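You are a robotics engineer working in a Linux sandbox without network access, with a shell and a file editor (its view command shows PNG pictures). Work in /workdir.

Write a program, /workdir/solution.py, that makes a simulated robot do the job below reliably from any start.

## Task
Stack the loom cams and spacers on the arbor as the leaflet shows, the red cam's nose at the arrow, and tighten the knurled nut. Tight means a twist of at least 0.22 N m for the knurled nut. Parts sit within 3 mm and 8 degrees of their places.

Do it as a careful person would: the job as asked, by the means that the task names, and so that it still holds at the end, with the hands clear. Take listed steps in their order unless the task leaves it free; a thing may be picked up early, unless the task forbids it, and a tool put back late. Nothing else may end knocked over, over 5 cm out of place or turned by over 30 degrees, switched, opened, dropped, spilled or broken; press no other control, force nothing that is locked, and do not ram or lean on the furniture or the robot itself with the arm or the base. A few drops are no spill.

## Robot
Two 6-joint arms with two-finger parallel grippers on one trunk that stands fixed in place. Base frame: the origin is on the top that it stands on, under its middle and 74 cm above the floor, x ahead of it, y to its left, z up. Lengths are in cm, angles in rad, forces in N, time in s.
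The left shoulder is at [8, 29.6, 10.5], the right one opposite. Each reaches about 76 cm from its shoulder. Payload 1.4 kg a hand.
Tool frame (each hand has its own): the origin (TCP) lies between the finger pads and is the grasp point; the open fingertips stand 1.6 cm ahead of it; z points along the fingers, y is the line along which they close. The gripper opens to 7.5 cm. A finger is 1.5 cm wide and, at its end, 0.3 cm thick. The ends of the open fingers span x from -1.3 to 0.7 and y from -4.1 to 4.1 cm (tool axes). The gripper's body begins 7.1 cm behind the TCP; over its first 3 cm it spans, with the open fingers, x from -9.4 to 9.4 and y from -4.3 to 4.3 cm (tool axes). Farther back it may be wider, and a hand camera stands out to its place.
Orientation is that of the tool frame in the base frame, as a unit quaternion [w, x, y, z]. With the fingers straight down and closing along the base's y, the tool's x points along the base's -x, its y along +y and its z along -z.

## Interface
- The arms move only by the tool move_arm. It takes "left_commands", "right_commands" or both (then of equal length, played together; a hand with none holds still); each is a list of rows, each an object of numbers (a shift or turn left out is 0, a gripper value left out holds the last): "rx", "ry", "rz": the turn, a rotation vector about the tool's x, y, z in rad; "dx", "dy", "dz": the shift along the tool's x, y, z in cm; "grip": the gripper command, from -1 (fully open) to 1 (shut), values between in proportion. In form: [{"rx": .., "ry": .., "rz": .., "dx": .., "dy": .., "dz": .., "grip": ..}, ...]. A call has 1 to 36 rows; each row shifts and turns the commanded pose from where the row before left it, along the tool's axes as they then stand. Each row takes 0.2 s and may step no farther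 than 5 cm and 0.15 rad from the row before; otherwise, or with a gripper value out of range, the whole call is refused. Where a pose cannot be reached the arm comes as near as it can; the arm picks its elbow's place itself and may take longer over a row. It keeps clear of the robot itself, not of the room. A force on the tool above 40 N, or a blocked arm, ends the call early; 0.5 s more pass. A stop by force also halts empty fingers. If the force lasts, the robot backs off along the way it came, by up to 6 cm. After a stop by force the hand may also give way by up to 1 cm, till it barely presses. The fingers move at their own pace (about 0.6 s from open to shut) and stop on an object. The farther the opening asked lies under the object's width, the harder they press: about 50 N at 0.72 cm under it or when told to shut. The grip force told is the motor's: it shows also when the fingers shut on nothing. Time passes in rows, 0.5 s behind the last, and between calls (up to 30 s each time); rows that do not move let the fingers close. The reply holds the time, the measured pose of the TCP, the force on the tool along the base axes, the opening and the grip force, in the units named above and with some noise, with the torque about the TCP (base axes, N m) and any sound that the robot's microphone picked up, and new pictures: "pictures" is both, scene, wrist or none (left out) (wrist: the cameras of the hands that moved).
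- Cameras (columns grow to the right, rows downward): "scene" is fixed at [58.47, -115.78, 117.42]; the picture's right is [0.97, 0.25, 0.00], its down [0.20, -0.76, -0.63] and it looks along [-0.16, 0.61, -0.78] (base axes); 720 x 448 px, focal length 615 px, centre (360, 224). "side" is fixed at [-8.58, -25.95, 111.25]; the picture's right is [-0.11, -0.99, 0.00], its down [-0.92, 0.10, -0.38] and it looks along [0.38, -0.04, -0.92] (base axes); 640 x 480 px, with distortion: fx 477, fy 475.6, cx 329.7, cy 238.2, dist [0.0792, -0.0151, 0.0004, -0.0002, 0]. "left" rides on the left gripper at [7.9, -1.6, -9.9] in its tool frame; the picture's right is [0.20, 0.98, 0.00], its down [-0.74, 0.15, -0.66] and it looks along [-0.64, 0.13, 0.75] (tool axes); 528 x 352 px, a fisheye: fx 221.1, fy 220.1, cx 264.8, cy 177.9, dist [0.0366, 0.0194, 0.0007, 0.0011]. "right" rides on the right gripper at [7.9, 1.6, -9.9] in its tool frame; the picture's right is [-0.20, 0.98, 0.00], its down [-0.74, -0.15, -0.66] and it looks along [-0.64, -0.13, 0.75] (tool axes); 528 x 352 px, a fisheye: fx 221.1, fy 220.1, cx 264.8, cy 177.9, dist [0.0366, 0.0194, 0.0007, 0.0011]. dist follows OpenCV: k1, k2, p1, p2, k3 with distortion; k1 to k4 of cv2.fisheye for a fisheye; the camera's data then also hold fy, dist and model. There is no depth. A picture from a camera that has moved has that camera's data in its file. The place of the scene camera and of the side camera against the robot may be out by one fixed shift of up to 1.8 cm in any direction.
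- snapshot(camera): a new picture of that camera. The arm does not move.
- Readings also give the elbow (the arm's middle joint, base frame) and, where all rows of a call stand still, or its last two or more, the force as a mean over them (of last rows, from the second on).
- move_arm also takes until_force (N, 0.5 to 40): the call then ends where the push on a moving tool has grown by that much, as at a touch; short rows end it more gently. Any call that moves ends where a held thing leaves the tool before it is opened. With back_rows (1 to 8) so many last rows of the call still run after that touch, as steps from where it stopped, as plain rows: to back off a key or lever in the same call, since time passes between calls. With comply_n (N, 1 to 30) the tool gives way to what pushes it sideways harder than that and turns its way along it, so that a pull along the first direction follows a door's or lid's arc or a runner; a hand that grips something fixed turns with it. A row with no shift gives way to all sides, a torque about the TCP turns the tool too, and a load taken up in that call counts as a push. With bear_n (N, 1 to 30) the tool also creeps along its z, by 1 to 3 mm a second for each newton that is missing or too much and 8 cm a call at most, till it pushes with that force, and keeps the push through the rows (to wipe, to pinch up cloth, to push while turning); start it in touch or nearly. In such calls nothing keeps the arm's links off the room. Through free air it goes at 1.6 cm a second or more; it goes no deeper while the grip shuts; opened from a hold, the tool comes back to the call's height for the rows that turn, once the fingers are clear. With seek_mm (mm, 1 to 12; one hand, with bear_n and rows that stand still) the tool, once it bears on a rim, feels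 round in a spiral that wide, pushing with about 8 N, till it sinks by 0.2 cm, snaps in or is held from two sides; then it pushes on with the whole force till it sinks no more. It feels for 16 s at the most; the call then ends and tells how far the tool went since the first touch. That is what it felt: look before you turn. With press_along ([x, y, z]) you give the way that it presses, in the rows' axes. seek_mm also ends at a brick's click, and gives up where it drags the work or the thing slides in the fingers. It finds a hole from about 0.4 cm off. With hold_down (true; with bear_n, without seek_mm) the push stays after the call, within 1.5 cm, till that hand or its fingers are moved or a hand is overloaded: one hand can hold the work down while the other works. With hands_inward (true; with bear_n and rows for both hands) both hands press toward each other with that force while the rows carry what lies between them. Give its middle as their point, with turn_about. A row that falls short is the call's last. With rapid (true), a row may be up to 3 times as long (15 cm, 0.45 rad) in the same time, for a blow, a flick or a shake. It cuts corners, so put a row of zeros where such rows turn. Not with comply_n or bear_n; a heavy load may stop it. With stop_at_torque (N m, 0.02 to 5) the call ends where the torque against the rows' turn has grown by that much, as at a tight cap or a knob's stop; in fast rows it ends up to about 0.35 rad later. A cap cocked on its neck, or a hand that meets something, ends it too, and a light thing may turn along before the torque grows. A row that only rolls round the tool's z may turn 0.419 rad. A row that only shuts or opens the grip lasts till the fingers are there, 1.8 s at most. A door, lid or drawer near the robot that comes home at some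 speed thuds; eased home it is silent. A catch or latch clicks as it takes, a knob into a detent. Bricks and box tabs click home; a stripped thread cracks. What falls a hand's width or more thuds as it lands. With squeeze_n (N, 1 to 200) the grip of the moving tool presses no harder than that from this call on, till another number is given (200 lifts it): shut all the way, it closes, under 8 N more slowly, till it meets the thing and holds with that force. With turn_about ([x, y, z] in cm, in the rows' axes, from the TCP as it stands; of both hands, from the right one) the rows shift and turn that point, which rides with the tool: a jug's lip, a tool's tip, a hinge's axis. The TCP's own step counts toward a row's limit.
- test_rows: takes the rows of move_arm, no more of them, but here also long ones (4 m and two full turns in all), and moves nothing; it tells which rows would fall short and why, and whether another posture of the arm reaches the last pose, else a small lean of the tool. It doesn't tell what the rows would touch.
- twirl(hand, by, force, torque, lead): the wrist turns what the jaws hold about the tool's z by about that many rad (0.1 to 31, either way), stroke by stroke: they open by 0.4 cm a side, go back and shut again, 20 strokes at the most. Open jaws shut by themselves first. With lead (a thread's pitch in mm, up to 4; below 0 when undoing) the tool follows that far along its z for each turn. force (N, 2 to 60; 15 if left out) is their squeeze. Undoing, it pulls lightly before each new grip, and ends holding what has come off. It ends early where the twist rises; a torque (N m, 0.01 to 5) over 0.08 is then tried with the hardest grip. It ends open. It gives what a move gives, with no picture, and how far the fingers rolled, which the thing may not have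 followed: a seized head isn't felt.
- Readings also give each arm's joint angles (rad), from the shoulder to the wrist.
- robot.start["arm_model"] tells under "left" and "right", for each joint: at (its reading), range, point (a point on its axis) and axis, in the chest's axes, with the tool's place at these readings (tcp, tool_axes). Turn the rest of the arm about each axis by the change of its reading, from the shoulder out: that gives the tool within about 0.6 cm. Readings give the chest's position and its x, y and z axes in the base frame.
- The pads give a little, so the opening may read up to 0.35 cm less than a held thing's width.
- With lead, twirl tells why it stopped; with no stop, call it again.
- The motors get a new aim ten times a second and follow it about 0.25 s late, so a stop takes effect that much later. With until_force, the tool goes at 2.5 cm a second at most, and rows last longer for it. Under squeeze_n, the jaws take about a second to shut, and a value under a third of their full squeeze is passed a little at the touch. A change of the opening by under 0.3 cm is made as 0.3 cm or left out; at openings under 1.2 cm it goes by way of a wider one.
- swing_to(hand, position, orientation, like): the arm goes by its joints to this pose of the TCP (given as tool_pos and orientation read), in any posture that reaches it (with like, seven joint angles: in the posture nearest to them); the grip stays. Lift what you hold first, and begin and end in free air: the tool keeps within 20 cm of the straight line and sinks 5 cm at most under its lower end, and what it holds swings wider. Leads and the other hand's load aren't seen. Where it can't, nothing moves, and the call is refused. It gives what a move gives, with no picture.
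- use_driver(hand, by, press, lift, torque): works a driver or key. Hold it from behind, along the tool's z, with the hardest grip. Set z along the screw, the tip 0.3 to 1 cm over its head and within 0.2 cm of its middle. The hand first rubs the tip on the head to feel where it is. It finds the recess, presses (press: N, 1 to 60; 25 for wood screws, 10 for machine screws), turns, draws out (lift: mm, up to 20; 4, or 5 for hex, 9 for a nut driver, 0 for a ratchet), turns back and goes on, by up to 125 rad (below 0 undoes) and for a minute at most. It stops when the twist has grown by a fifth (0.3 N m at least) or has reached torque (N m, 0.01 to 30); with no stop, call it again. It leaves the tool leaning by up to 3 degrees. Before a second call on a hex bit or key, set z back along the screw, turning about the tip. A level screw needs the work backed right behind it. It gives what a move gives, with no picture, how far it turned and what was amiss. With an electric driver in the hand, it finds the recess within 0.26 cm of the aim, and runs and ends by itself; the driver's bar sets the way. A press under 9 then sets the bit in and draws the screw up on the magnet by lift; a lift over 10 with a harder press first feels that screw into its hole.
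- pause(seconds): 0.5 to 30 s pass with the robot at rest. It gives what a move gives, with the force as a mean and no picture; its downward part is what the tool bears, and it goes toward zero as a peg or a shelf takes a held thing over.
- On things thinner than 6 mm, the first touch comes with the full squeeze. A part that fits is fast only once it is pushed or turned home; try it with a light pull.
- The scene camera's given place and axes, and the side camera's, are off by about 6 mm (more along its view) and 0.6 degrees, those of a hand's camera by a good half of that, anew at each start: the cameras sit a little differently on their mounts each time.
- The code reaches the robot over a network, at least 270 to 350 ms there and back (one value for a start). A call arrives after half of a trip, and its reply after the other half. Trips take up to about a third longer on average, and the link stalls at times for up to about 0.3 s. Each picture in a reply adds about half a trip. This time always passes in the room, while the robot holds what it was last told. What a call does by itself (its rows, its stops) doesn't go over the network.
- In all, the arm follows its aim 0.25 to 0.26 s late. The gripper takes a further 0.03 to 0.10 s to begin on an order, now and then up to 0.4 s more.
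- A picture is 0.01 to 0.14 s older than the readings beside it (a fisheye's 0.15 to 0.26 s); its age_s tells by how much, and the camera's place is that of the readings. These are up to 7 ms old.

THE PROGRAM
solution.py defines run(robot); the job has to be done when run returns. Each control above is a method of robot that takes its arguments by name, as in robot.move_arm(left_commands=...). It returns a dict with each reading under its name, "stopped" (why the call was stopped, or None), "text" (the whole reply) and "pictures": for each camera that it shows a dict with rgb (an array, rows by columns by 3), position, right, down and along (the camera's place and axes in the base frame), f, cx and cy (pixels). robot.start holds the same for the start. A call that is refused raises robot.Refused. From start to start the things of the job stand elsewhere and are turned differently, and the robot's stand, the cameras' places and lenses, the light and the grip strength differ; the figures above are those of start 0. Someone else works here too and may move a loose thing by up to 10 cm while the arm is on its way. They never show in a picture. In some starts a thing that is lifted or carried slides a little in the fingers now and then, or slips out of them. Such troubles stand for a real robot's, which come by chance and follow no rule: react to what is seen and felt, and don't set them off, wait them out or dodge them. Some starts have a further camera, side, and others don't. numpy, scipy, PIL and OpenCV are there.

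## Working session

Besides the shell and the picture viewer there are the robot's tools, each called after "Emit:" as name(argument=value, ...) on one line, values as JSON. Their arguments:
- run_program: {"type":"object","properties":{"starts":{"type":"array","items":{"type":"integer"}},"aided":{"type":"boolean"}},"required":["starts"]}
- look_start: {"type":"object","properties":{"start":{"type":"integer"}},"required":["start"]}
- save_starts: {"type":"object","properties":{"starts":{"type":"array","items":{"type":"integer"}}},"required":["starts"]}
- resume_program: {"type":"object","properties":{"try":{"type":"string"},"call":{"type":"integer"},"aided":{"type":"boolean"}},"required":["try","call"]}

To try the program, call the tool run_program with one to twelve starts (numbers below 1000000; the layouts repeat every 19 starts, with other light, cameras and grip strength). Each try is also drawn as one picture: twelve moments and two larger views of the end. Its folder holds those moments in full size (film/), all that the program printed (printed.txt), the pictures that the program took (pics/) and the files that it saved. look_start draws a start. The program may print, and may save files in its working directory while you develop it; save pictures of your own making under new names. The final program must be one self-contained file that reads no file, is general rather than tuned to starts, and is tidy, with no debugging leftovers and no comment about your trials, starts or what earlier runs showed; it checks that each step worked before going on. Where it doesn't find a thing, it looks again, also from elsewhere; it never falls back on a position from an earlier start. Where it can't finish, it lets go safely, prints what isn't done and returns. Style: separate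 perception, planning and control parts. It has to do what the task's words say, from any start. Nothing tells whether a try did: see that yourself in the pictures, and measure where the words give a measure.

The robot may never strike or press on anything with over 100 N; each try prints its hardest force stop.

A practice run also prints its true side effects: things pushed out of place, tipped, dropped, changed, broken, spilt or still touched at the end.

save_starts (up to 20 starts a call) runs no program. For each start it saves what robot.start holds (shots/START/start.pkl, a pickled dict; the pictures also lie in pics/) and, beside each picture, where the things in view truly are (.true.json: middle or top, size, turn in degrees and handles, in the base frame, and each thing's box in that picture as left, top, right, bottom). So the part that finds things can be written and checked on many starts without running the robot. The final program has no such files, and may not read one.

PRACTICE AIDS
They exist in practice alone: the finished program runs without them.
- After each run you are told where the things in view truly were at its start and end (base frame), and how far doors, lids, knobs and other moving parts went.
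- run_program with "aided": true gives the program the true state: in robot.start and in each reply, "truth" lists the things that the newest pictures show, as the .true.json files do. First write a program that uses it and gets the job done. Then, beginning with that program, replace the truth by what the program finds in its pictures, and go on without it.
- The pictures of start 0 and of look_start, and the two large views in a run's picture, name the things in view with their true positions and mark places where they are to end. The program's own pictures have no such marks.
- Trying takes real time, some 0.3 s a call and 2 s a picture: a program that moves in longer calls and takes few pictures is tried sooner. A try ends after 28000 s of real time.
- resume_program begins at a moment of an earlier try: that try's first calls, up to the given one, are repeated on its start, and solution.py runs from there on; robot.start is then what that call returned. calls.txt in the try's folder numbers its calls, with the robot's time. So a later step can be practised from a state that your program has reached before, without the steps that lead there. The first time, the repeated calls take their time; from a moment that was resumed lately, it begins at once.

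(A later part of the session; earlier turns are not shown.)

```bash
cd /workdir; cat dev/src/g_job.py
```

```text
class Handler:
    """The skills with which a hand takes a part, carries it and puts it on the arbor."""

    def __init__(self, cell):
        self.cell, self.world = cell, cell.world
        self.taken_as = None  # the held part's pose in the tool's frame when it was gripped or last slid

    def sight(self, arm, part):
        """Measures anew a part that lies under the hand."""
        world, kind = self.world, part.kind
        view = self.cell.look(arm)[0].behind(world.arbor()[2:])
        if part.stands:
            return
        z = np.nan_to_num(world.resting_height(part.pose[:3, 3]), nan=PLATE_TOP)
        guess = part.pose if part.askew else flat_pose(*part.pose[:2, 3], yaw_of(part.pose), z)
        doubt = doubt_of(kind, 0.5, 0.4, 0.1 if part.askew else 0.015, 0.1)
        fit = best_fit(view, kind, [guess], doubt)
        if fit.support < 0.65:  # the other arm may have measured it, and the two can be some cm apart
            nearby = [other.pose for other in find_parts(view, guess[:3, 3], 9, world.resting_height)
                      if other.kind.name == kind.name and other.certainty > SURE and gap(other.pose, guess) < 4.5]
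            fit = best_fit(view, kind, [guess] + [shifted(guess, (pose - guess)[:3, 3]) for pose in nearby], doubt)
        say("sight", part.kind.name, fit.support, fit.in_sight, twist_between(part.pose, fit.pose), fit.pose[2, 3], view=view, show=[(OUTLINES[part.kind], fit.pose)])
        if kind is NUT and is_upturned(view, fit):
            raise Trouble("the nut lies upside down")
        if fit.support < 0.5:
            self.cell.note_parts(view, kind)
            raise Trouble(f"the {kind.name} is not where it was seen")
        part.pose = make_pose(part.pose[:3, :3] if part.askew else turn(2, yaw_of(fit.pose)), fit.pose[:3, 3])

    def approach(self, part, grasp, stages):
        """Steers the fingers by the hand's camera through stages: heights above the grasp, each with its tolerance."""
        arm = self.cell.arm(grasp.model.hand)
        arm.set_opening(grasp.opening)
        self.cell.travel(arm, arm.model.angles(raised(part.pose @ grasp.pose, GraspPlanner.READY)))
        self.sight(arm, part)
        for height, tolerance in stages:
            for tries_left in (4, 3, 2, 1, 0):
                arm.reach(raised(part.pose @ grasp.pose, height), tolerance, 1 if height == 0 else 3)
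                self.sight(arm, part)
                miss = twist_between(arm.tool, raised(part.pose @ grasp.pose, height))[:3]
                say("miss", height, miss)
                if length(miss) < (1.3 * tolerance if tries_left > 2 else 0.4 * part.kind.height):
                    break
            else:
                raise Trouble(f"the {arm.hand} hand does not get to the {part.kind.name}")
        return arm

    def shove(self, part, start, way):
        """Slides a part along the table or tips it over, with the shut fingertips."""
        arm = self.approach(part, start, [(0.1, 0.12)])
        for offset in way:
            arm.push(shifted(part.pose @ start.pose, offset))
            say("shove", twist_between(arm.model.tool(arm.aim), arm.tool))
        part.pose = flat_pose(*arm.tool[:2, 3], yaw_of(part.pose))
        self.rise(arm)

    def grip(self, arm, part):
        """Shuts the fingers on a part that lies between them."""
        arm.set_opening(0)
        say("grip", arm.opening, arm.squeeze)
        if not arm.holds(part.kind):
            raise Trouble(f"the fingers closed to {arm.opening} cm, which does not fit the {part.kind.name}")
        in_tool = inverse(arm.tool) @ part.pose
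        self.taken_as = shifted(in_tool, (0, -in_tool[1, 3], 0))
        arm.load = Part(part.kind, self.taken_as)

    def take(self, part, grasp):
        """Grips a part on the table and lifts it."""
        arm = self.approach(part, grasp, [(part.kind.height + 0.6, 0.3), (0, 0.2)])
        self.grip(arm, part)
        self.world.parts.remove(part)
        arm.reach(raised(arm.tool, GraspPlanner.READY), 0.6, 1)
        self.watch_load(arm)
        return arm

    def watch_load(self, arm, measure=True):
        """Checks that the part is still in the fingers and measures how it sits there; tells if the plate was seen."""
        view, plate_seen = self.cell.look(arm)
        kind = arm.load.kind
        if not arm.holds(kind):
            raise Trouble(f"the {kind.name} has slipped out of the fingers")
        if not measure:
            return plate_seen
        guess = arm.tool @ self.taken_as
        fit = fit_part(view, kind, guess, doubt_of(kind, 0.2, 0.2, 0.02, 0.1), 7, arm.tool @ arm.load.pose)
        if fit.support < 0.5 and not self.on_stud(arm):
            slides = np.c_[0.6 * bearing(np.arange(0, 360, 60) * DEG)[:, (0, 2, 1)], np.zeros((6, 3))]
            guesses = arm.tool @ displaced(arm.load.pose, slides)
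            slid = best_fit(view, kind, guesses, doubt_of(kind, 0.2, 0.2, 0.04, 0.1))
            if slid.support > 0.75:
                say("SLID", fit.support)
                fit, self.taken_as = slid, inverse(arm.tool) @ slid.pose
        say("load", fit.support, plate_seen, twist_between(np.eye(4), inverse(guess) @ fit.pose),
            twist_between(np.eye(4), inverse(self.world.plate) @ fit.pose), view=view, show=[(OUTLINES[kind], fit.pose), (PLATE_OUTLINE + ARBOR_OUTLINE, self.world.plate)])
        if fit.support > 0.5:
            arm.load.pose = inverse(arm.tool) @ fit.pose
        return plate_seen

    def on_stud(self, arm):
        """Whether the held part is down on the arbor or just over its end."""
        part = arm.tool @ arm.load.pose
        return gap(part, self.world.plate) < 2 and part[2, 3] < STUD_TOP + 1

    def set_down(self, arm, spot):
        """Puts the held part on the table; returns it as it then lies."""
        self.cell.travel(arm, arm.model.angles(raised(spot, GraspPlanner.READY) @ inverse(arm.load.pose)))
        self.watch_load(arm)
        arm.reach(raised(spot, 1) @ inverse(arm.load.pose), 0.3, 2)
        for depth in (0.1, 0.4, 0.7, 1.0):
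            if arm.push(raised(spot, -depth) @ inverse(arm.load.pose)) > 0.3:
                break
        self.world.parts.append(Part(arm.load.kind, spot, 1.0, True))
        self.let_go(arm)
        return self.world.parts[-1]

    def on_arbor(self, arm, step, z, spin=0.0):
        """The tool's pose that has the held part's underside at this height on the arbor's axis."""
        load = arm.load.pose
        yaw = yaw_of(self.world.place(step) if arm.load.kind.is_cam else arm.tool @ load)
        place = flat_pose(*self.world.plate[:2, 3], yaw + spin, z)
        return arm.model.tool(arm.within_reach(leaned(arm.model, place, inverse(load), lean_allowed(z))[0]))

    def hover(self, arm, planner, holds):
        """Brings the hand over the arbor in the best of these poses in the part's frame, and returns that one."""
        best, z = holds[planner.costs_at_arbor(arm.model, holds).argmin()], STUD_TOP + 2
        self.cell.travel(arm, leaned(arm.model, self.world.place(planner.step, z), best, lean_allowed(z))[0])
        return best

    def carry_to_arbor(self, arm, planner):
        spins = [0] if arm.load.kind.is_cam else np.arange(0, 2 * np.pi, 10 * DEG)
        self.hover(arm, planner, make_pose(turn(2, spins), (0, 0, 0)) @ inverse(arm.load.pose))
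        self.watch_load(arm)

    def centre(self, arm, step, z, measure=True, tolerance=0.12):
        """Brings the held part on to the arbor's axis at this height, as the hand's camera sees both."""
        for _ in range(5):
            arm.reach(self.on_arbor(arm, step, z), 0.7 * tolerance, 2)
            plate_seen = self.watch_load(arm, measure)
            miss = twist_between(arm.tool @ arm.load.pose, self.on_arbor(arm, step, z) @ arm.load.pose)
            say("centre", z, miss, "lean", tilt_of(arm.tool @ arm.load.pose) / DEG)
            if plate_seen and length(miss[:2]) < tolerance and abs(miss[2]) < 0.25:
                return
        if not plate_seen or length(miss[:2]) > 2 * tolerance:
            raise Trouble(f"the {arm.load.kind.name} does not come to rest over the arbor")

    def lower(self, arm, step, z, most_lag):
        """Lowers the held part along the arbor's axis; if it lags, it is wriggled under a light push."""
        wriggle = (0.05 if arm.load.kind.is_cam else 0.25) * np.sign(arm.angles[5])
        for deeper, spin in ((0, 0), (0.2, wriggle), (0.3, -wriggle), (0.4, wriggle), (0.4, -wriggle)):
            lag = arm.push(self.on_arbor(arm, step, z - deeper, spin)) - deeper
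            say("down", z, deeper, lag)
            if lag < most_lag:
                return
        raise Trouble(f"the {arm.load.kind.name} catches on the arbor")

    def deepest(self, arm, step, tools):
        """The lowest height on the shank for the part, from which the palm stays clear of the stud.

        tools gives the tool's pose for a height of the part.
        """
        heights = np.arange(self.world.place(step)[2, 3], SHANK_TOP, 0.2)
        angles = arm.model.angles(np.array([tools(z) for z in heights]))
        room = arm.model.clearance(angles, arm.model.body_spheres(), self.world.arbor())
        return heights[room < 0.3].max(initial=heights[0] - 0.2) + 0.2

    def feel_nut(self, arm, step):
        """Rests the held nut on the stud's end, beside its bore, to learn how far it sits from the camera.

        The picture tells the nut's direction well, but its shiny chamfers blur its size and so its distance.
        """
        aside = 0.9 * arm.tool[:3, 1] * (1, 1, 0)
        arm.reach(shifted(self.on_arbor(arm, step, STUD_TOP + 0.6), aside), 0.15, 2)
        for depth in (0.5, 0.8, 1.1):
            if arm.push(shifted(self.on_arbor(arm, step, STUD_TOP - depth), aside)) > 0.45:
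                break
        else:
            raise Trouble("the nut does not meet the stud")
        self.watch_load(arm, measure=False)
        nut = arm.tool @ arm.load.pose
        ray = transform(nut, (0, 0, NUT.height)) - (arm.tool @ arm.model.mount)[:3, 3]
        say("felt", transform(inverse(self.world.plate), nut[:3, 3]))
        arm.load.pose = inverse(arm.tool) @ shifted(nut, ray * (STUD_TOP - nut[2, 3]) / ray[2])
        arm.push(shifted(self.on_arbor(arm, step, STUD_TOP + 0.5), aside))

    def thread(self, arm, step):
        """Sets the held nut on the stud, or slides a cam or ring down the shank as far as the hand can go."""
        if arm.load.kind is NUT:
            self.centre(arm, step, STUD_TOP + 0.7, tolerance=0.2)
            self.feel_nut(arm, step)
            self.centre(arm, step, STUD_TOP + 0.4, measure=False, tolerance=0.1)
            self.lower(arm, step, STUD_TOP - 0.8, 0.4)
            return
        self.centre(arm, step, STUD_TOP + 0.45)
        self.lower(arm, step, STUD_TOP - 0.8, 0.5)
        lowest = self.deepest(arm, step, lambda z: self.on_arbor(arm, step, z))
        entered = max(SHANK_TOP - 1.1, self.world.place(step)[2, 3] - 0.2)
        self.centre(arm, step, SHANK_TOP + 0.4)
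        self.lower(arm, step, entered, 0.5)
        for z in np.arange(lowest, entered, 3.0)[::-1]:
            self.lower(arm, step, z, 0.6)
        self.watch_load(arm)

    def retake(self, arm, step, part, hold):
        """With the hand over the arbor: grips a part that hangs on it and lifts it off."""
        def tools(z):
            place = flat_pose(*part.middle[:2], yaw_of(part.pose), z)
            return arm.model.tool(leaned(arm.model, place, hold, lean_allowed(z))[0])

        underside = max(part.middle[2] - part.kind.height / 2 - 0.3, self.world.place(step)[2, 3] + 0.1)
        if underside < self.deepest(arm, step, tools):
            raise Trouble(f"the {part.kind.name} is stuck on the shank, below the fingers' reach")
        arm.set_opening(2 * part.kind.radius + 2)
        for z in (max(underside + 2, SHANK_TOP), underside):
            arm.reach(tools(z), 0.2, 3)
        self.grip(arm, part)
        self.rise(arm)

    def rise(self, arm):
        """Lifts the hand straight up till it is clear of the arbor or of the parts, leaning it as the wrist needs."""
        tool = arm.tool
        height = FINGERTIP + (STUD_TOP + 1.2 if gap(tool, self.world.plate) < 3 else GraspPlanner.READY)
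        arm.aim = arm.angles if tool[2, 3] < arm.model.tool(arm.aim)[2, 3] else arm.aim
        for z in np.arange(height, tool[2, 3], -3.0)[::-1]:
            tips = flat_pose(*tool[:2, 3], 0, z - FINGERTIP)
            goal = leaned(arm.model, tips, inverse(tips) @ raised(tool, z - tool[2, 3]), 25 * DEG)[0]
            arm.follow(arm.line(arm.model.tool(goal), 1.0))

    def let_go(self, arm):
        """Opens the fingers and lifts them clear."""
        width, arm.load = 2 * arm.load.kind.radius + 0.6 if arm.load else 0, None
        arm.set_opening(max(arm.opening, width) + 1.0)
        self.rise(arm)


class NutTurner:
    """Turns the nut down the stud with the fingers, stroke by stroke, and feels for the twist at its seat."""
    TIPS, OPENING = 13.1, 5.0  # the fingertips' height, which is clear of the collar, and their opening between strokes
    ROW = 0.125  # the turn of one row
    TIGHT = 0.34  # the rise of the twist in N m over that of the running nut: the 0.22 asked for, and a margin
    MOST_TURN = 60

    def __init__(self, cell):
        self.cell, self.world, self.readings = cell, cell.world, []

    def stroke(self, arm):
        """The longest run of angles through which the hand can turn clockwise about the arbor's axis."""
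        places = make_pose(turn(2, -np.arange(0, 4 * np.pi, self.ROW)), (*self.world.plate[:2, 3], self.TIPS))
        angles = leaned(arm.model, places, make_pose(hand_down(0, 0), (0, 0, FINGERTIP)), 4 * DEG)[0]
        free = arm.model.nominal.leeway(angles) > LEEWAY - 0.015
        hand = arm.model.hand_spheres(self.OPENING)
        free[free] = arm.model.clearance(angles[free], hand, self.cell.obstacles(arm)) > 0.3
        runs = [list(run) for is_free, run in itertools.groupby(range(len(free)), free.__getitem__) if is_free]
        return angles[max(runs, key=len, default=[])]

    def rises(self):
        """The readings of the twist, less what the joints' friction and the running nut show."""
        return np.subtract(self.readings, min(np.median(self.readings), 0.2))

    def tight(self):
        if not self.readings:
            return False
        return self.rises()[-1] > self.TIGHT or len(self.readings) > 8 and self.rises()[-8:].min() > 0.8 * self.TIGHT

    def tighten(self, arm):
        """With the hand round the nut or just over it: turns it till it is tight, and lets go of it."""
        turned, arm.load = 0, None
        while turned < self.MOST_TURN:
            arm.set_opening(self.OPENING)
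            self.cell.look(arm)
            path = self.stroke(arm)
            if len(path) < 6:
                raise Trouble(f"the {arm.hand} hand has no room to turn the nut")
            back = path[abs(path[:, 5] - arm.angles[5]).argmin()::-1]
            arm.follow([*arm.line(arm.model.tool(back[0])), *back[1:]])
            arm.reach(arm.model.tool(path[0]), 0.12, 3)
            arm.set_opening(0)
            if not arm.holds(NUT):
                raise Trouble(f"the fingers closed to {arm.opening} cm, which does not fit the nut")
            row = 1
            while row < len(path):
                count = 3 if self.readings and self.rises()[-1] < 0.1 else 1
                arm.follow(path[row:row + count])
                self.readings.append(arm.torque)
                row += count
                if self.tight():
                    say("tight", turned + row * self.ROW, np.array(self.readings[-10:]), np.median(self.readings))
                    arm.set_opening(self.OPENING)
                    return
            turned += (len(path) - 1) * self.ROW
            say("stroke", turned, np.array(self.readings[-10:]), transform(inverse(self.world.plate) @ arm.tool, (0, 0, FINGERTIP)))
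        raise Trouble("the nut does not get tight")


class Job:
    """Works through the leaflet's steps.  Each move starts from what is held and seen, so mishaps are made good."""
    MOST_MOVES = 30  # for one step

    def __init__(self, robot):
        self.cell = Cell(robot)
        self.world, self.handler, self.turner = self.cell.world, Handler(self.cell), NutTurner(self.cell)
        self.at_arbor = None  # the arm that may have left the step's part on the arbor
        self.threaded = False  # whether the part was felt to go on the arbor before it was let go
        self.failures_with_hold = 0

    @property
    def step(self):
        return len(self.world.stack)

    @property
    def kind(self):
        return STEPS[self.step][0]

    def holder(self):
        return next((arm for arm in self.cell.arms if arm.load), None)

    def planner(self, part=None):
        cell = self.cell
        obstacles = {arm.model: self.world.obstacles(part) + cell.other(arm).solids_at_rest() for arm in cell.arms}
        return GraspPlanner(self.world, self.step, obstacles, cell.rng)

    def fetch(self):
        """Takes up the step's part, or brings it to lie so that it can be taken to the arbor."""
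        part = self.cell.find(self.kind)
        part.certainty = min(part.certainty, SURE + 0.05)  # should this go wrong, others of its kind come first
        planner = self.planner(part)
        grasp, spot = planner.choose(part)
        say("plan", part.kind.name, part.pose[:3, 3], tilt_of(part.pose) / DEG, part.kind is UPTURNED_NUT, *(() if grasp is None else (grasp.model.hand, np.arcsin(grasp.pose[2, 0]) / DEG, None if spot is None else spot[:2, 3])))
        if grasp is None:
            self.handler.shove(part, *planner.plan_shove(part))
            return
        arm, self.failures_with_hold = self.handler.take(part, grasp), 0
        if spot is not None:
            part = self.handler.set_down(arm, spot)
            if part.stands:
                self.handler.shove(part, *self.planner(part).plan_shove(part))

    def put_aside(self, arm):
        cost, spot = self.planner().plan_set_down(arm.model, inverse(arm.load.pose), arm.tool)
        if not np.isfinite(cost):
            raise Trouble(f"there is no room to put the {arm.load.kind.name} down")
        self.handler.set_down(arm, spot)

    def mount(self, arm):
        """Puts the held part on the arbor and lets go of it, the nut once it is tight."""
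        self.handler.carry_to_arbor(arm, self.planner())
        self.handler.thread(arm, self.step)
        self.at_arbor, self.threaded = arm, True
        if self.kind is NUT:
            self.turner.tighten(arm)
        self.handler.let_go(arm)

    def find_on_arbor(self, arm):
        """The step's part as the hand's camera shows it on the arbor, or None, and whether it is seated there."""
        world, kind, seat = self.world, self.kind, self.world.place(self.step)
        view = self.cell.look(arm)[0].behind(world.arbor(0.25)[2:4])
        square = doubt_of(kind, 0.07, 0.25, 0.02, 0.08)
        fit, least = fit_part(view, kind, seat, square, 5), 0.45
        if not self.threaded or fit.support < least:
            higher = [world.place(self.step, z) for z in np.arange(seat[2, 3] + 0.8, STUD_TOP - 0.5, 0.8)]
            fits, least = [fit, best_fit(view, kind, higher, square)], 0.6
            if kind is not NUT:
                top = world.place(self.step, SHANK_TOP)
                askew = [top @ flat_pose(0, 0, yaw * DEG) for yaw in (-30, 0, 30)]
                caught = [*askew, *leaning_all_round(raised(top, -0.4))]
                fits.append(best_fit(view, kind, caught, doubt_of(kind, 0.3, 0.3, 0.1, 0.3)))
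            fit = max(fits, key=lambda fit: fit.support)
        off = twist_between(seat, fit.pose)
        say("placed", self.threaded, fit.support, fit.in_sight, off, view=view, show=[(OUTLINES[kind], fit.pose)])
        if fit.in_sight < 0.4 or fit.support < least:
            return None, False
        return Part(kind, fit.pose), abs(off[2]) < 0.5 and length(off[3:6 if kind.is_cam else 5]) < 8 * DEG

    def inspect(self, arm):
        """Checks by eye that the step is done; a part that is on the arbor but not home is taken on from there."""
        loose_nut = self.kind is NUT and not self.turner.tight()
        part, seated = self.find_on_arbor(arm)
        if loose_nut or not seated:
            planner = self.planner()
            hold = self.handler.hover(arm, planner, planner.poses)
            part, seated = self.find_on_arbor(arm)
        if seated and not loose_nut:
            self.world.stack.append(self.kind)
        elif part and self.kind is NUT:
            self.turner.tighten(arm)
            self.handler.rise(arm)
            return
        elif part:
            self.handler.retake(arm, self.step, part, hold)
        self.at_arbor, self.threaded = None, False

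    def make_move(self):
        arm = self.holder()
        if arm and self.failures_with_hold >= 2:
            self.put_aside(arm)
        elif arm:
            self.mount(arm)
        elif self.at_arbor:
            self.inspect(self.at_arbor)
        else:
            self.fetch()

    def recover(self):
        """After a mishap: notes where a lost part may be, and lifts the hands clear."""
        for arm in self.cell.arms:
            if arm.load and arm.holds(arm.load.kind):
                self.failures_with_hold += 1
                self.handler.rise(arm)
            elif not arm.parked:
                if arm.load:
                    self.world.parts.append(Part(self.kind, flat_pose(*arm.tool[:2, 3]), SURE))
                    self.at_arbor = arm if gap(arm.tool, self.world.plate) < 6 else None
                self.handler.let_go(arm)

    def note_mishap(self, again):
        """What went wrong may have upset the part; a posture in which it keeps going wrong is shunned."""
        self.threaded = False
        self.world.fallen.add(self.kind)
        for arm in self.cell.arms:
            arm.model.setbacks += [arm.angles] if again and not arm.parked else []

    def do_step(self):
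        step, mishaps, upset = self.step, [], False
        for _ in range(self.MOST_MOVES):
            try:
                if upset:
                    self.recover()
                upset = False
                self.make_move()
            except Trouble as trouble:
                print(f"Step {step + 1}: {trouble}.")
                say("TROUBLE", trouble)
                self.note_mishap(again=bool(mishaps))
                mishaps, upset = [*mishaps, trouble], True
            if self.step > step:
                for arm in self.cell.arms:
                    arm.model.setbacks.clear()
                return
            if sum(isinstance(mishap, NotFound) for mishap in mishaps) == 2:
                break
        raise Trouble(f"the {self.kind.name} did not go on after {len(mishaps)} mishaps")

    def carry_out(self):
        self.cell.prepare()
        while self.step < len(STEPS):
            self.do_step()

    def withdraw(self):
        """Puts down what a hand still holds and draws both arms back from the work."""
        for _ in range(3):
            with carrying_on("On drawing back"):
                if self.step < len(STEPS):
                    self.recover()
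                if self.holder():
                    self.put_aside(self.holder())
                for arm in self.cell.arms:
                    self.cell.park(arm)
                return


def run(robot):
    job = Job(robot)
    try:
        job.carry_out()
        print("Done: all parts are seated on the arbor and the nut is tight.")
    except Trouble as trouble:
        print(f"Stopped: {trouble}.  Not done: {', '.join(kind.name for kind, _ in STEPS[job.step:])}.")
    job.withdraw()
```

```bash
cd /workdir; cat dev/src/c_kin.py; cat dev/off.py; cat dev/build.py
```

```text
# ======================================================================================================================
# PLANNING
# ======================================================================================================================

class Kinematics:
    """Closed-form model of one arm.

    Its six angles are: the arm's bearing, the upper arm's lean, the bend of the elbow, the bend of the wrist, the
    wrist's side lean and the tool's roll.  They differ from the joint readings only by sign and offset.
    """
    JOINTS = [0, 1, 3, 4, 5, 6]

    def __init__(self, start, hand):
        model, chest = start["arm_model"][hand], np.array(start["chest position"])
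        points, axes = np.array(model["point"])[self.JOINTS] + chest, np.array(model["axis"])[self.JOINTS]
        tool = make_pose(Rotation.from_matrix(np.array(model["tool_axes"]).T).as_matrix(), model["tcp"] + chest)
        wrist = points[5] + axes[5] * ((points[4] - points[5]) @ axes[5])
        self.side = 1 if hand == "left" else -1
        self.base = np.r_[points[0, :2], points[1, 2]]
        self.shoulder_offset = length(points[1] - self.base)
        self.links = length(np.diff([points[1], points[2], points[3], wrist], axis=0))
        self.wrist_in_tool = transform(inverse(tool), wrist)
        reference = self.angles(tool)
        self.signs = np.sign((self.jacobian(reference)[3:].T * axes).sum(1))
        self.offsets = reference - self.signs * np.array(model["at"])[self.JOINTS]
        self.limits = np.sort(self.offsets + self.signs * np.array(model["range"])[self.JOINTS].T, axis=0)
        self.limits[int(self.side < 0), 0] = -1.9 * self.side  # farther inward the arm would meet the trunk

    def from_readings(self, readings):
        return self.offsets + self.signs * np.array(readings)[self.JOINTS]

    def skeleton(self, angles):
        """Shoulder, elbow, wrist bend and wrist centre, and the tool's pose."""
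        angles = np.asarray(angles, float)
        out, leans = bearing(angles[..., :1]), np.cumsum(angles[..., 1:4], -1)[..., None]
        links = self.links[:, None] * (np.sin(leans) * out + np.cos(leans) * (0, 0, 1))
        points = self.base + np.cumsum(np.concatenate([self.shoulder_offset * out, links], -2), -2)
        wrist = turn(0, angles[..., 4]) @ turn(2, angles[..., 5])
        rotation = turn(2, angles[..., 0]) @ turn(1, leans[..., 2, 0]) @ wrist
        return points, make_pose(rotation, points[..., 3, :] - rotation @ self.wrist_in_tool)

    def tool(self, angles):
        return self.skeleton(angles)[1]

    def angles(self, tool):
        """The elbow-up angles for tool poses; NaN where the arm is too short."""
        wrist = tool[..., :3, :3] @ self.wrist_in_tool + tool[..., :3, 3] - self.base
        azimuth = np.arctan2(wrist[..., 1], wrist[..., 0])
        local = turn(2, -azimuth) @ tool[..., :3, :3]
        lean = np.arctan2(local[..., 0, 2], local[..., 2, 2]) % (2 * np.pi)
        upper, fore, hand = self.links
        out = length(wrist[..., :2]) - self.shoulder_offset - hand * np.sin(lean)
        up = wrist[..., 2] - hand * np.cos(lean)
        with np.errstate(invalid="ignore"):
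            elbow = np.arccos((out ** 2 + up ** 2 - upper ** 2 - fore ** 2) / (2 * upper * fore))
        shoulder = np.arctan2(out, up) - np.arctan2(fore * np.sin(elbow), upper + fore * np.cos(elbow))
        return np.stack([azimuth, shoulder, elbow, lean - shoulder - elbow, -np.arcsin(local[..., 1, 2]),
                         np.arctan2(local[..., 1, 0], local[..., 1, 1])], -1)

    def jacobian(self, angles):
        """The tool's twist (rows) for a change of each angle (columns)."""
        angles = np.asarray(angles, float)[..., None, :]
        return np.swapaxes(twist_between(self.tool(angles), self.tool(angles + 1e-4 * np.eye(6))), -1, -2) / 1e-4

    def leeway(self, angles):
        """How far the nearest joint is from its end; negative out of reach."""
        room = np.minimum(angles - self.limits[0], self.limits[1] - angles)
        room[..., 2] = np.minimum(room[..., 2], (angles[..., 2] - 0.12) / 2)
        return np.nan_to_num(room, nan=-1.0).min(-1)


class ArmModel:
    """One arm as it really stands, for given readings of its angles: its calibration and the room that it takes."""
    # Spheres round the hand, as x, y, z and radius in the tool's frame; a finger's y follows from the opening.
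    FINGER = np.array([(0.35, 1.3, 0.3), (-0.3, 1.2, 0.3), (0.3, 0.3, 0.45), (-0.9, 0.2, 0.45), (0.2, -1.4, 0.7),
                       (-0.8, -1.4, 0.7), (-1.8, -1.5, 0.7), (0.1, -3.6, 1.1), (-1.5, -3.6, 1.1), (-3.0, -3.7, 1.1),
                       (-0.3, -6.2, 1.6), (-3, -6.4, 1.6), (-5.6, -7.2, 1.6), (-8, -7.2, 1.6)])
    PALM = np.array([(x, y, -8.6, 1.6) for x in (-7.9, -4.6, -1.3) for y in (-3, 0, 3)]
                    + [(-4.5, 0, -12, 3.2), (-4.5, 0, -16, 3.6)])
    CAMERA = np.array([(8.5, -1.7, -10.6, 1.8), (5.5, -1.3, -11.7, 0.9), (3, -0.9, -12.5, 0.9),
                       (0.5, -0.5, -13.3, 0.9)])
    FOOT_BOX = prism(rectangle(-4.1, 4.1, -10.9, 10.9), 7)  # the robot keeps its hands out of this box round each foot
    MIDDLE = np.array([0, 0.3, 1.5, 1.3, 0, 0])  # a usual posture, from which the joints' errors of gain are counted

    def __init__(self, start, hand):
        self.hand, self.nominal = hand, Kinematics(start, hand)
        self.mount = inverse(read_pose(start, hand)) @ View.told_pose(start["pictures"][hand])
        self.errors = np.zeros((4, 6))  # each joint's lasting offset, passing offset and gain, and the tool's twist
        own, other = (self.nominal.base * (1, side, 0) for side in (1, -1))
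        self.foot = Solid(prism(arc(4.2, pieces=16), 7) + own)
        self.barred = [Solid(self.FOOT_BOX + own), Solid(self.FOOT_BOX + other),
                       Solid(prism(arc(8.4, pieces=16), 13) + other)]
        self.setbacks = []  # angles at which the work went wrong, to be shunned

    def true_angles(self, angles, errors):
        return angles + errors[..., 0, :] + errors[..., 1, :] + errors[..., 2, :] * (angles - self.MIDDLE)

    def tool(self, angles, errors=None):
        errors = self.errors if errors is None else errors
        return self.nominal.tool(self.true_angles(angles, errors)) @ displaced(np.eye(4), errors[..., 3, :])

    def angles(self, tool):
        lasting, passing, gain, twist = self.errors
        true = self.nominal.angles(tool @ inverse(displaced(np.eye(4), twist)))
        return self.MIDDLE + (true - lasting - passing - self.MIDDLE) / (1 + gain)

    def hand_spheres(self, opening):
        x, z, radius = self.FINGER.T
        fingers = [np.c_[x, side * (opening / 2 + 0.9 * radius), z, radius] for side in (1, -1)]
        return np.vstack(fingers + [self.body_spheres()])

    def body_spheres(self):
        return np.vstack([self.PALM, self.CAMERA * (1, self.nominal.side, 1, 1)])

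    def joints(self, angles):
        """Shoulder, elbow, wrist bend, wrist centre, and the motor that stands out from the wrist."""
        points = self.nominal.skeleton(self.true_angles(angles, self.errors))[0]
        outward = np.cross(points[..., 3, :] - points[..., 2, :], bearing(angles[..., 0] + np.pi / 2))
        return np.concatenate([points, points[..., 3:, :] + 0.62 * outward[..., None, :]], -2)

    def solids(self, angles, opening):
        """The arm as an obstacle for the other one, and as the cameras see it."""
        shoulder, elbow, bend, _, motor = self.joints(angles)
        finger = np.array([(-0.6, 0, 1.3), (0.7, 0, 1.6), (0.7, 0.3, 1.6), (-0.6, 0.3, 1.3),
                           (-5.6, 0, -6), (1.3, 0, -6), (1.3, 2, -5.6), (-5.6, 2, -6)]) + (0, opening / 2, 0)
        palm, drive = prism(rectangle(-9.6, 0.6, -5.5, 5.5, -10.2), 3.9), rod((-4.4, 0, -11), (-4.4, 0, -17), 3.4)
        camera = rod((-1, 0, -13.6), (8.2, -1.7 * self.nominal.side, -10.6), 1.6)
        hand = [transform(self.tool(angles), piece) for piece in (finger, finger * (1, -1, 1), palm, drive, camera)]
        links = [rod(shoulder, elbow, 4.3), rod(elbow, bend, 5.5), rod(bend, motor, 4.2)]
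        return [self.foot] + [Solid(corners) for corners in links + hand]

    def clearance(self, angles, spheres, obstacles):
        """For rows of angles: how near (up to 5 cm) the arm and the spheres on its tool come to obstacles or to it."""
        joints = self.joints(angles)
        shoulder, elbow = joints[:, :1], joints[:, 1:2]
        on_tool = transform(self.tool(angles), spheres[:, :3])
        along = np.clip(((on_tool - shoulder) * (elbow - shoulder)).sum(-1) / self.nominal.links[0] ** 2, 0, 1)
        own = np.min([length(on_tool - shoulder - along[..., None] * (elbow - shoulder)) - 4.5]
                     + [solid.distance(on_tool) for solid in self.barred], 0)
        nearest = np.minimum((own - spheres[:, 3]).min(1), 5)
        on_arm = [joints[:, link] + share * (joints[:, link + 1] - joints[:, link])
                  for link in (0, 1) for share in (0.4, 0.6, 0.8, 1)]
        centres = np.concatenate([on_tool, np.stack(on_arm + [joints[:, 4]], 1)], 1)
        radii = np.r_[spheres[:, 3], [4.5] * 8, 3.8]
        low, high = (centres - radii[:, None]).min(1) - 5, (centres + radii[:, None]).max(1) + 5
        for solid in obstacles:
            near = ((low < solid.high) & (high > solid.low)).all(1)
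            nearest[near] = np.minimum(nearest[near], (solid.distance(centres[near]) - radii).min(1))
        return nearest

    def setback_costs(self, angles):
        return sum(4 * np.exp(-(length((angles - setback) * JOINT_SWEEP) / 12) ** 2) for setback in self.setbacks)


class Calibration:
    """A Kalman filter for the plate's place and the errors of both arms, fed by the hands' pictures of the plate."""
    ARM_SPREADS = np.array([np.array([1.0, 1.5, 1.5, 2.3, 1.8, 1.8]) * DEG, [0.2 * DEG] * 6, [0.012] * 6,
                            [0.3, 0.3, 0.3, 0.01, 0.01, 0.01]])

    def __init__(self, world, models):
        self.world, self.models, self.last_angles = world, models, {}
        self.covariance = doubts(1.5, 1.5, 1.5 * DEG, *np.tile(self.ARM_SPREADS.ravel(), 2))

    @staticmethod
    def states(model):
        return 3 + 24 * HANDS.index(model.hand) + np.arange(24)

    def forget(self, model, angles):
        """The passing offsets fade as the arm moves."""
        way = length((angles - self.last_angles.get(model.hand, angles)) * JOINT_SWEEP)
        kept, passing = 0.8 * np.exp(-way / 15), self.states(model)[6:12]
        self.last_angles[model.hand] = angles
        model.errors[1] *= kept
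        self.covariance[passing] *= kept
        self.covariance[:, passing] *= kept
        self.covariance[passing, passing] += (1 - kept ** 2) * self.ARM_SPREADS[1] ** 2

    def slopes(self, model, angles):
        """How the plate would seem to move, as a twist in its own axes, for a change of each state."""
        plate, nudged = self.world.plate, model.errors + 1e-4 * np.eye(24).reshape(24, 4, 6)
        seeming = inverse(plate) @ model.tool(angles) @ inverse(model.tool(angles, nudged)) @ plate
        slopes = np.zeros((6, len(self.covariance)))
        slopes[[0, 1, 5], [0, 1, 2]] = 1
        slopes[:, self.states(model)] = twist_between(np.eye(4), seeming).T / 1e-4
        return slopes

    def update(self, model, angles, view):
        """Learns from a picture taken at these angles; tells whether it showed the plate."""
        world, slopes = self.world, self.slopes(model, angles)
        if length(view.eye - world.plate[:3, 3]) > 55:
            return False
        doubt = slopes @ self.covariance @ slopes.T
        spread = np.sqrt(doubt[0, 0] + doubt[1, 1])
        fit = fit_outline(view.behind(world.arbor(0.25)[2:]), PLATE_OUTLINE, world.plate, doubt,
                          (0.3 + 1.5 * min(spread, 0.7)) * view.pixels_per_cm(world.plate[:3, 3]))
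        if fit.in_sight > 0.2 and fit.support < 0.75:
            fit = find_plate(view) or fit
        if fit.in_sight < 0.2 or fit.support < 0.5:
            return False
        view = view.behind(World(fit.pose, stack=world.stack).arbor(0.25)[2:])
        fit = fit_outline(view, PLATE_OUTLINE + ARBOR_OUTLINE, world.plate, doubt, 4, fit.pose)
        if fit.support < 0.7:
            return False
        gain = self.covariance @ slopes.T @ np.linalg.inv(doubt)
        change = gain @ twist_between(np.eye(4), inverse(world.plate) @ fit.pose)
        self.covariance -= gain @ (doubt - fit.covariance) @ gain.T
        world.move(world.plate @ flat_pose(*change[:3]) @ inverse(world.plate))
        for each in self.models:
            each.errors += change[self.states(each)].reshape(4, 6)
        return True


def part_solid(kind, pose, inset=0.0):
    return Solid(transform(pose, prism(rim(kind, inset, inset)[::2], kind.height - 2 * inset)))


@dataclass
class World:
    """What is known of the bench."""
    plate: np.ndarray = None
    leaflet: np.ndarray = None
    parts: list = field(default_factory=list)
    stack: list = field(default_factory=list)
    fallen: set = field(default_factory=set)  # the kinds of which a part may no longer lie flat and upright

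    TABLE = Solid(prism(rectangle(-150, 150, -150, 150, -50), 50))
    MAST = [Solid(prism(arc(5.3, centre=(0.5, 0), pieces=16), 4.6)),
            Solid(prism(arc(3.9, centre=(0.3, 0), pieces=12), 10)),
            Solid(rod((0.5, 0, 10), (-15.5, 0, 55), 2.6)), Solid(rod((-15.5, 0, 55), (-15.5, 0, 90), 2.6))]

    def move(self, correction):
        self.plate = correction @ self.plate
        self.leaflet = None if self.leaflet is None else correction @ self.leaflet
        for part in self.parts:
            part.pose = correction @ part.pose

    def note(self, found, view):
        """Takes in the parts that a view showed, and forgets those that a hand's camera should have shown."""
        def in_plain_sight(part):
            ray = view.eye - part.pose[:3, 3]
            return (view.on_hand and length(ray) < min(CLOSE_RANGE, 1.7 * ray[2])
                    and view.sees(transform(part.pose, arc(1.5, part.kind.height, pieces=6))).all())

        self.parts = [part for part in self.parts if not in_plain_sight(part)]
        for new in found:
            rivals = [old for old in self.parts
                      if old.overlaps(new) or old.kind.name == new.kind.name and gap(old.pose, new.pose) < 3.2]
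            if all(new.trust > old.trust for old in rivals):
                self.parts = [old for old in self.parts if old not in rivals] + [new]

    def likeliest(self, kind, near=None):
        """The part of this kind to go for; with near, only one that was clearly seen there from close by."""
        parts = [part for part in self.parts if part.kind.name == kind.name]
        if near is not None:
            parts = [part for part in parts if part.seen_closely and part.certainty > SURE and gap(part.pose, near) < 5]
        return max(parts, key=lambda part: min(part.certainty, 0.5) - gap(part.pose, self.plate) / 500, default=None)

    def leaflet_solid(self):
        """The leaflet, or all the room in which it may stand as long as it is not found."""
        width, depth = LEAFLET_HALF
        ridge = rectangle(-width, width, LEAFLET_HEIGHT * np.tan(LEAFLET_LEAN) - depth, depth, LEAFLET_HEIGHT)
        wedge = np.vstack([rectangle(-width, width, -depth, depth), ridge])
        places = [self.leaflet] if self.leaflet is not None else [self.plate @ flat_pose(x, 26) for x in (-16, 16)]
        return Solid(np.vstack([transform(place, wedge) for place in places]))

    def obstacles(self, without=None):
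        """All that stands on the table, with the wall and the room over the benches to either side."""
        if self.plate is None:
            return list(self.MAST)
        x, y = PLATE_HALF
        boxes = (prism(rectangle(-x, x, -y, y), PLATE_TOP + 0.2), prism(rectangle(-150, 150, 44, 60), 40),
                 prism(rectangle(-150, -70, -34, 48), 27), prism(rectangle(70, 150, -34, 48), 27))
        fixed = [Solid(transform(self.plate, box)) for box in boxes] + [self.leaflet_solid()] + self.arbor()
        loose = [part for part in self.parts if part is not without and part.certainty > SURE]
        return self.MAST + fixed + [part_solid(part.kind, part.pose) for part in loose]

    def arbor(self, inset=0.0):
        """Flange, hub, shank, stud and what is stacked on them, each made smaller all round by the inset."""
        if self.plate is None:
            return []
        half = SHANK_HALF - inset
        pieces = (prism(arc(2.7, PLATE_TOP, pieces=12), 0.6), prism(arc(1.7, 2, pieces=12), HUB_TOP - 2),
                  prism(rectangle(-half, half, -half, half, HUB_TOP), SHANK_TOP - HUB_TOP - 2 * inset),
                  prism(arc(0.5 - inset, SHANK_TOP - 1, pieces=8), STUD_TOP - SHANK_TOP + 1 - 2 * inset))
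        return ([Solid(transform(self.plate, corners)) for corners in pieces]
                + [part_solid(kind, self.place(step), inset / 2) for step, kind in enumerate(self.stack)])

    def place(self, step, z=None):
        """The pose of a step's part on the arbor: seated, or with its underside at the given height."""
        seat = HUB_TOP + sum(kind.height for kind, _ in STEPS[:step])
        return self.plate @ flat_pose(0, 0, STEPS[step][1], seat if z is None else z)

    def resting_height(self, point):
        """The height of what a part would lie on there; NaN off the bench, under the leaflet and at the arbor."""
        x, y, _ = transform(inverse(self.plate), point)
        if abs(x) > 62 or not -33 < y < 45 or np.hypot(x, y) < 3.5:
            return np.nan
        if self.leaflet is not None and (abs(transform(inverse(self.leaflet), point)[:2]) < LEAFLET_HALF).all():
            return np.nan
        return PLATE_TOP if abs(x) < PLATE_HALF[0] and abs(y) < PLATE_HALF[1] else 0.0
import sys,glob,pickle,types; sys.path.insert(0,'/workdir/dev')
from sol import *
import sol
from vw import loadlog
from common import tile
np.set_printoptions(precision=2,suppress=True,linewidth=200)
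sol.say=lambda *a,**k:None
class Off:
    def __init__(s,run):
        s.run=run; s.log,s.N=loadlog(run); s.J=Job(types.SimpleNamespace(start=s.log[0][2]))
        s.lines=open((glob.glob(f'/workdir/runs/{run}/say.txt')+glob.glob(f'/workdir/runs/{run}*/say.txt'))[0]).read().split('\n')
    def at(s,call,k=None):
        J=s.J; W=J.world; S=[n for n in (s.N if k is None else s.N[:k]) if n[1]=='state' and n[0]<=call][-1][2]; pp=lambda p:None if p is None else Part((*KINDS,UPTURNED_NUT)[p[0]],*p[1:])
        W.plate,W.leaflet,W.parts,W.stack=S['plate'],S['leaflet'],[pp(p) for p in S['parts']],[KINDS[k] for k in S['stack']]; J.cell.calibration.covariance=S['cov'].copy(); J.cell.fixed_poses=S['fixed']
        last=[r for _,_,r in s.log[:call+1] if 'left_joint angles' in r][-1]
        for a,x in zip(J.cell.arms,S['arms']):
            a.model.errors,a.model.mount,a.play,a.slack,a.aim,a.rest,a.load=x['errors'].copy(),x['mount'],x['play'],x['slack'],x['aim'],x['rest'],pp(x['load']); a.read(last)
        j=call
        while not s.log[j][2].get('pictures'): j-=1
        cam,pic=list(s.log[j][2]['pictures'].items())[0]; s.truth=s.log[j][2].get('truth'); s.arm=J.cell.arm(cam) if cam in HANDS else None
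        return J.cell.view(cam,pic)
    def views(s,what):
        plans={int(l.split()[0]):l.split()[3] for l in s.lines if ' plan ' in l}
        for k,n in enumerate(s.N):
            if n[1]=='view' and n[2].split()[2]==what:
                ks=[c for c in plans if c<=n[0]]; yield (plans[max(ks)] if ks else None),n,s.at(n[0],k)
def overlay(view,shows,crop=40,size=220,text=''):
    sc=size/(2*crop); im=cv2.resize(np.ascontiguousarray(view.lens['rgb'][:,:,::-1]),None,fx=sc,fy=sc,interpolation=cv2.INTER_CUBIC); c=None
    for O,pose in shows:
        P=transform(pose,O.seen_from(transform(inverse(pose),view.eye))); U=view.project(P); c=U.mean(0) if c is None else c
        for u in U[view.sees(P)]:
            x,y=np.round((u+.5)*sc-.5).astype(int)
            if 0<=x<im.shape[1]-1 and 0<=y<im.shape[0]-1: im[y:y+2,x:x+2]=(255,0,255)
    im=cv2.getRectSubPix(im,(size,size),tuple(map(float,c*sc))); cv2.putText(im,text,(3,12),0,.4,(0,0,255)); return im
import glob,sys,ast
def source(): return ''.join(open(f).read() for f in sorted(glob.glob('/workdir/dev/src/*.py')))
def strip(s):
    drop=set()
    for n in ast.walk(ast.parse(s)):
        if isinstance(n,ast.Expr) and isinstance(n.value,ast.Call) and getattr(n.value.func,'id','')=='say': drop|=set(range(n.lineno,n.end_lineno+1))
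    return ''.join(l for i,l in enumerate(s.splitlines(True),1) if i not in drop)
if __name__=='__main__':
    s=source(); open('/workdir/dev/sol.py','w').write(s); open('/workdir/dev/final.py','w').write(strip(s))
    if len(sys.argv)>1:
        extra=''.join('\n\n'+open(f).read() for f in sys.argv[1:] if f!='final')
        open('/workdir/solution.py','w').write(strip(s) if sys.argv[1]=='final' else s+extra)
```

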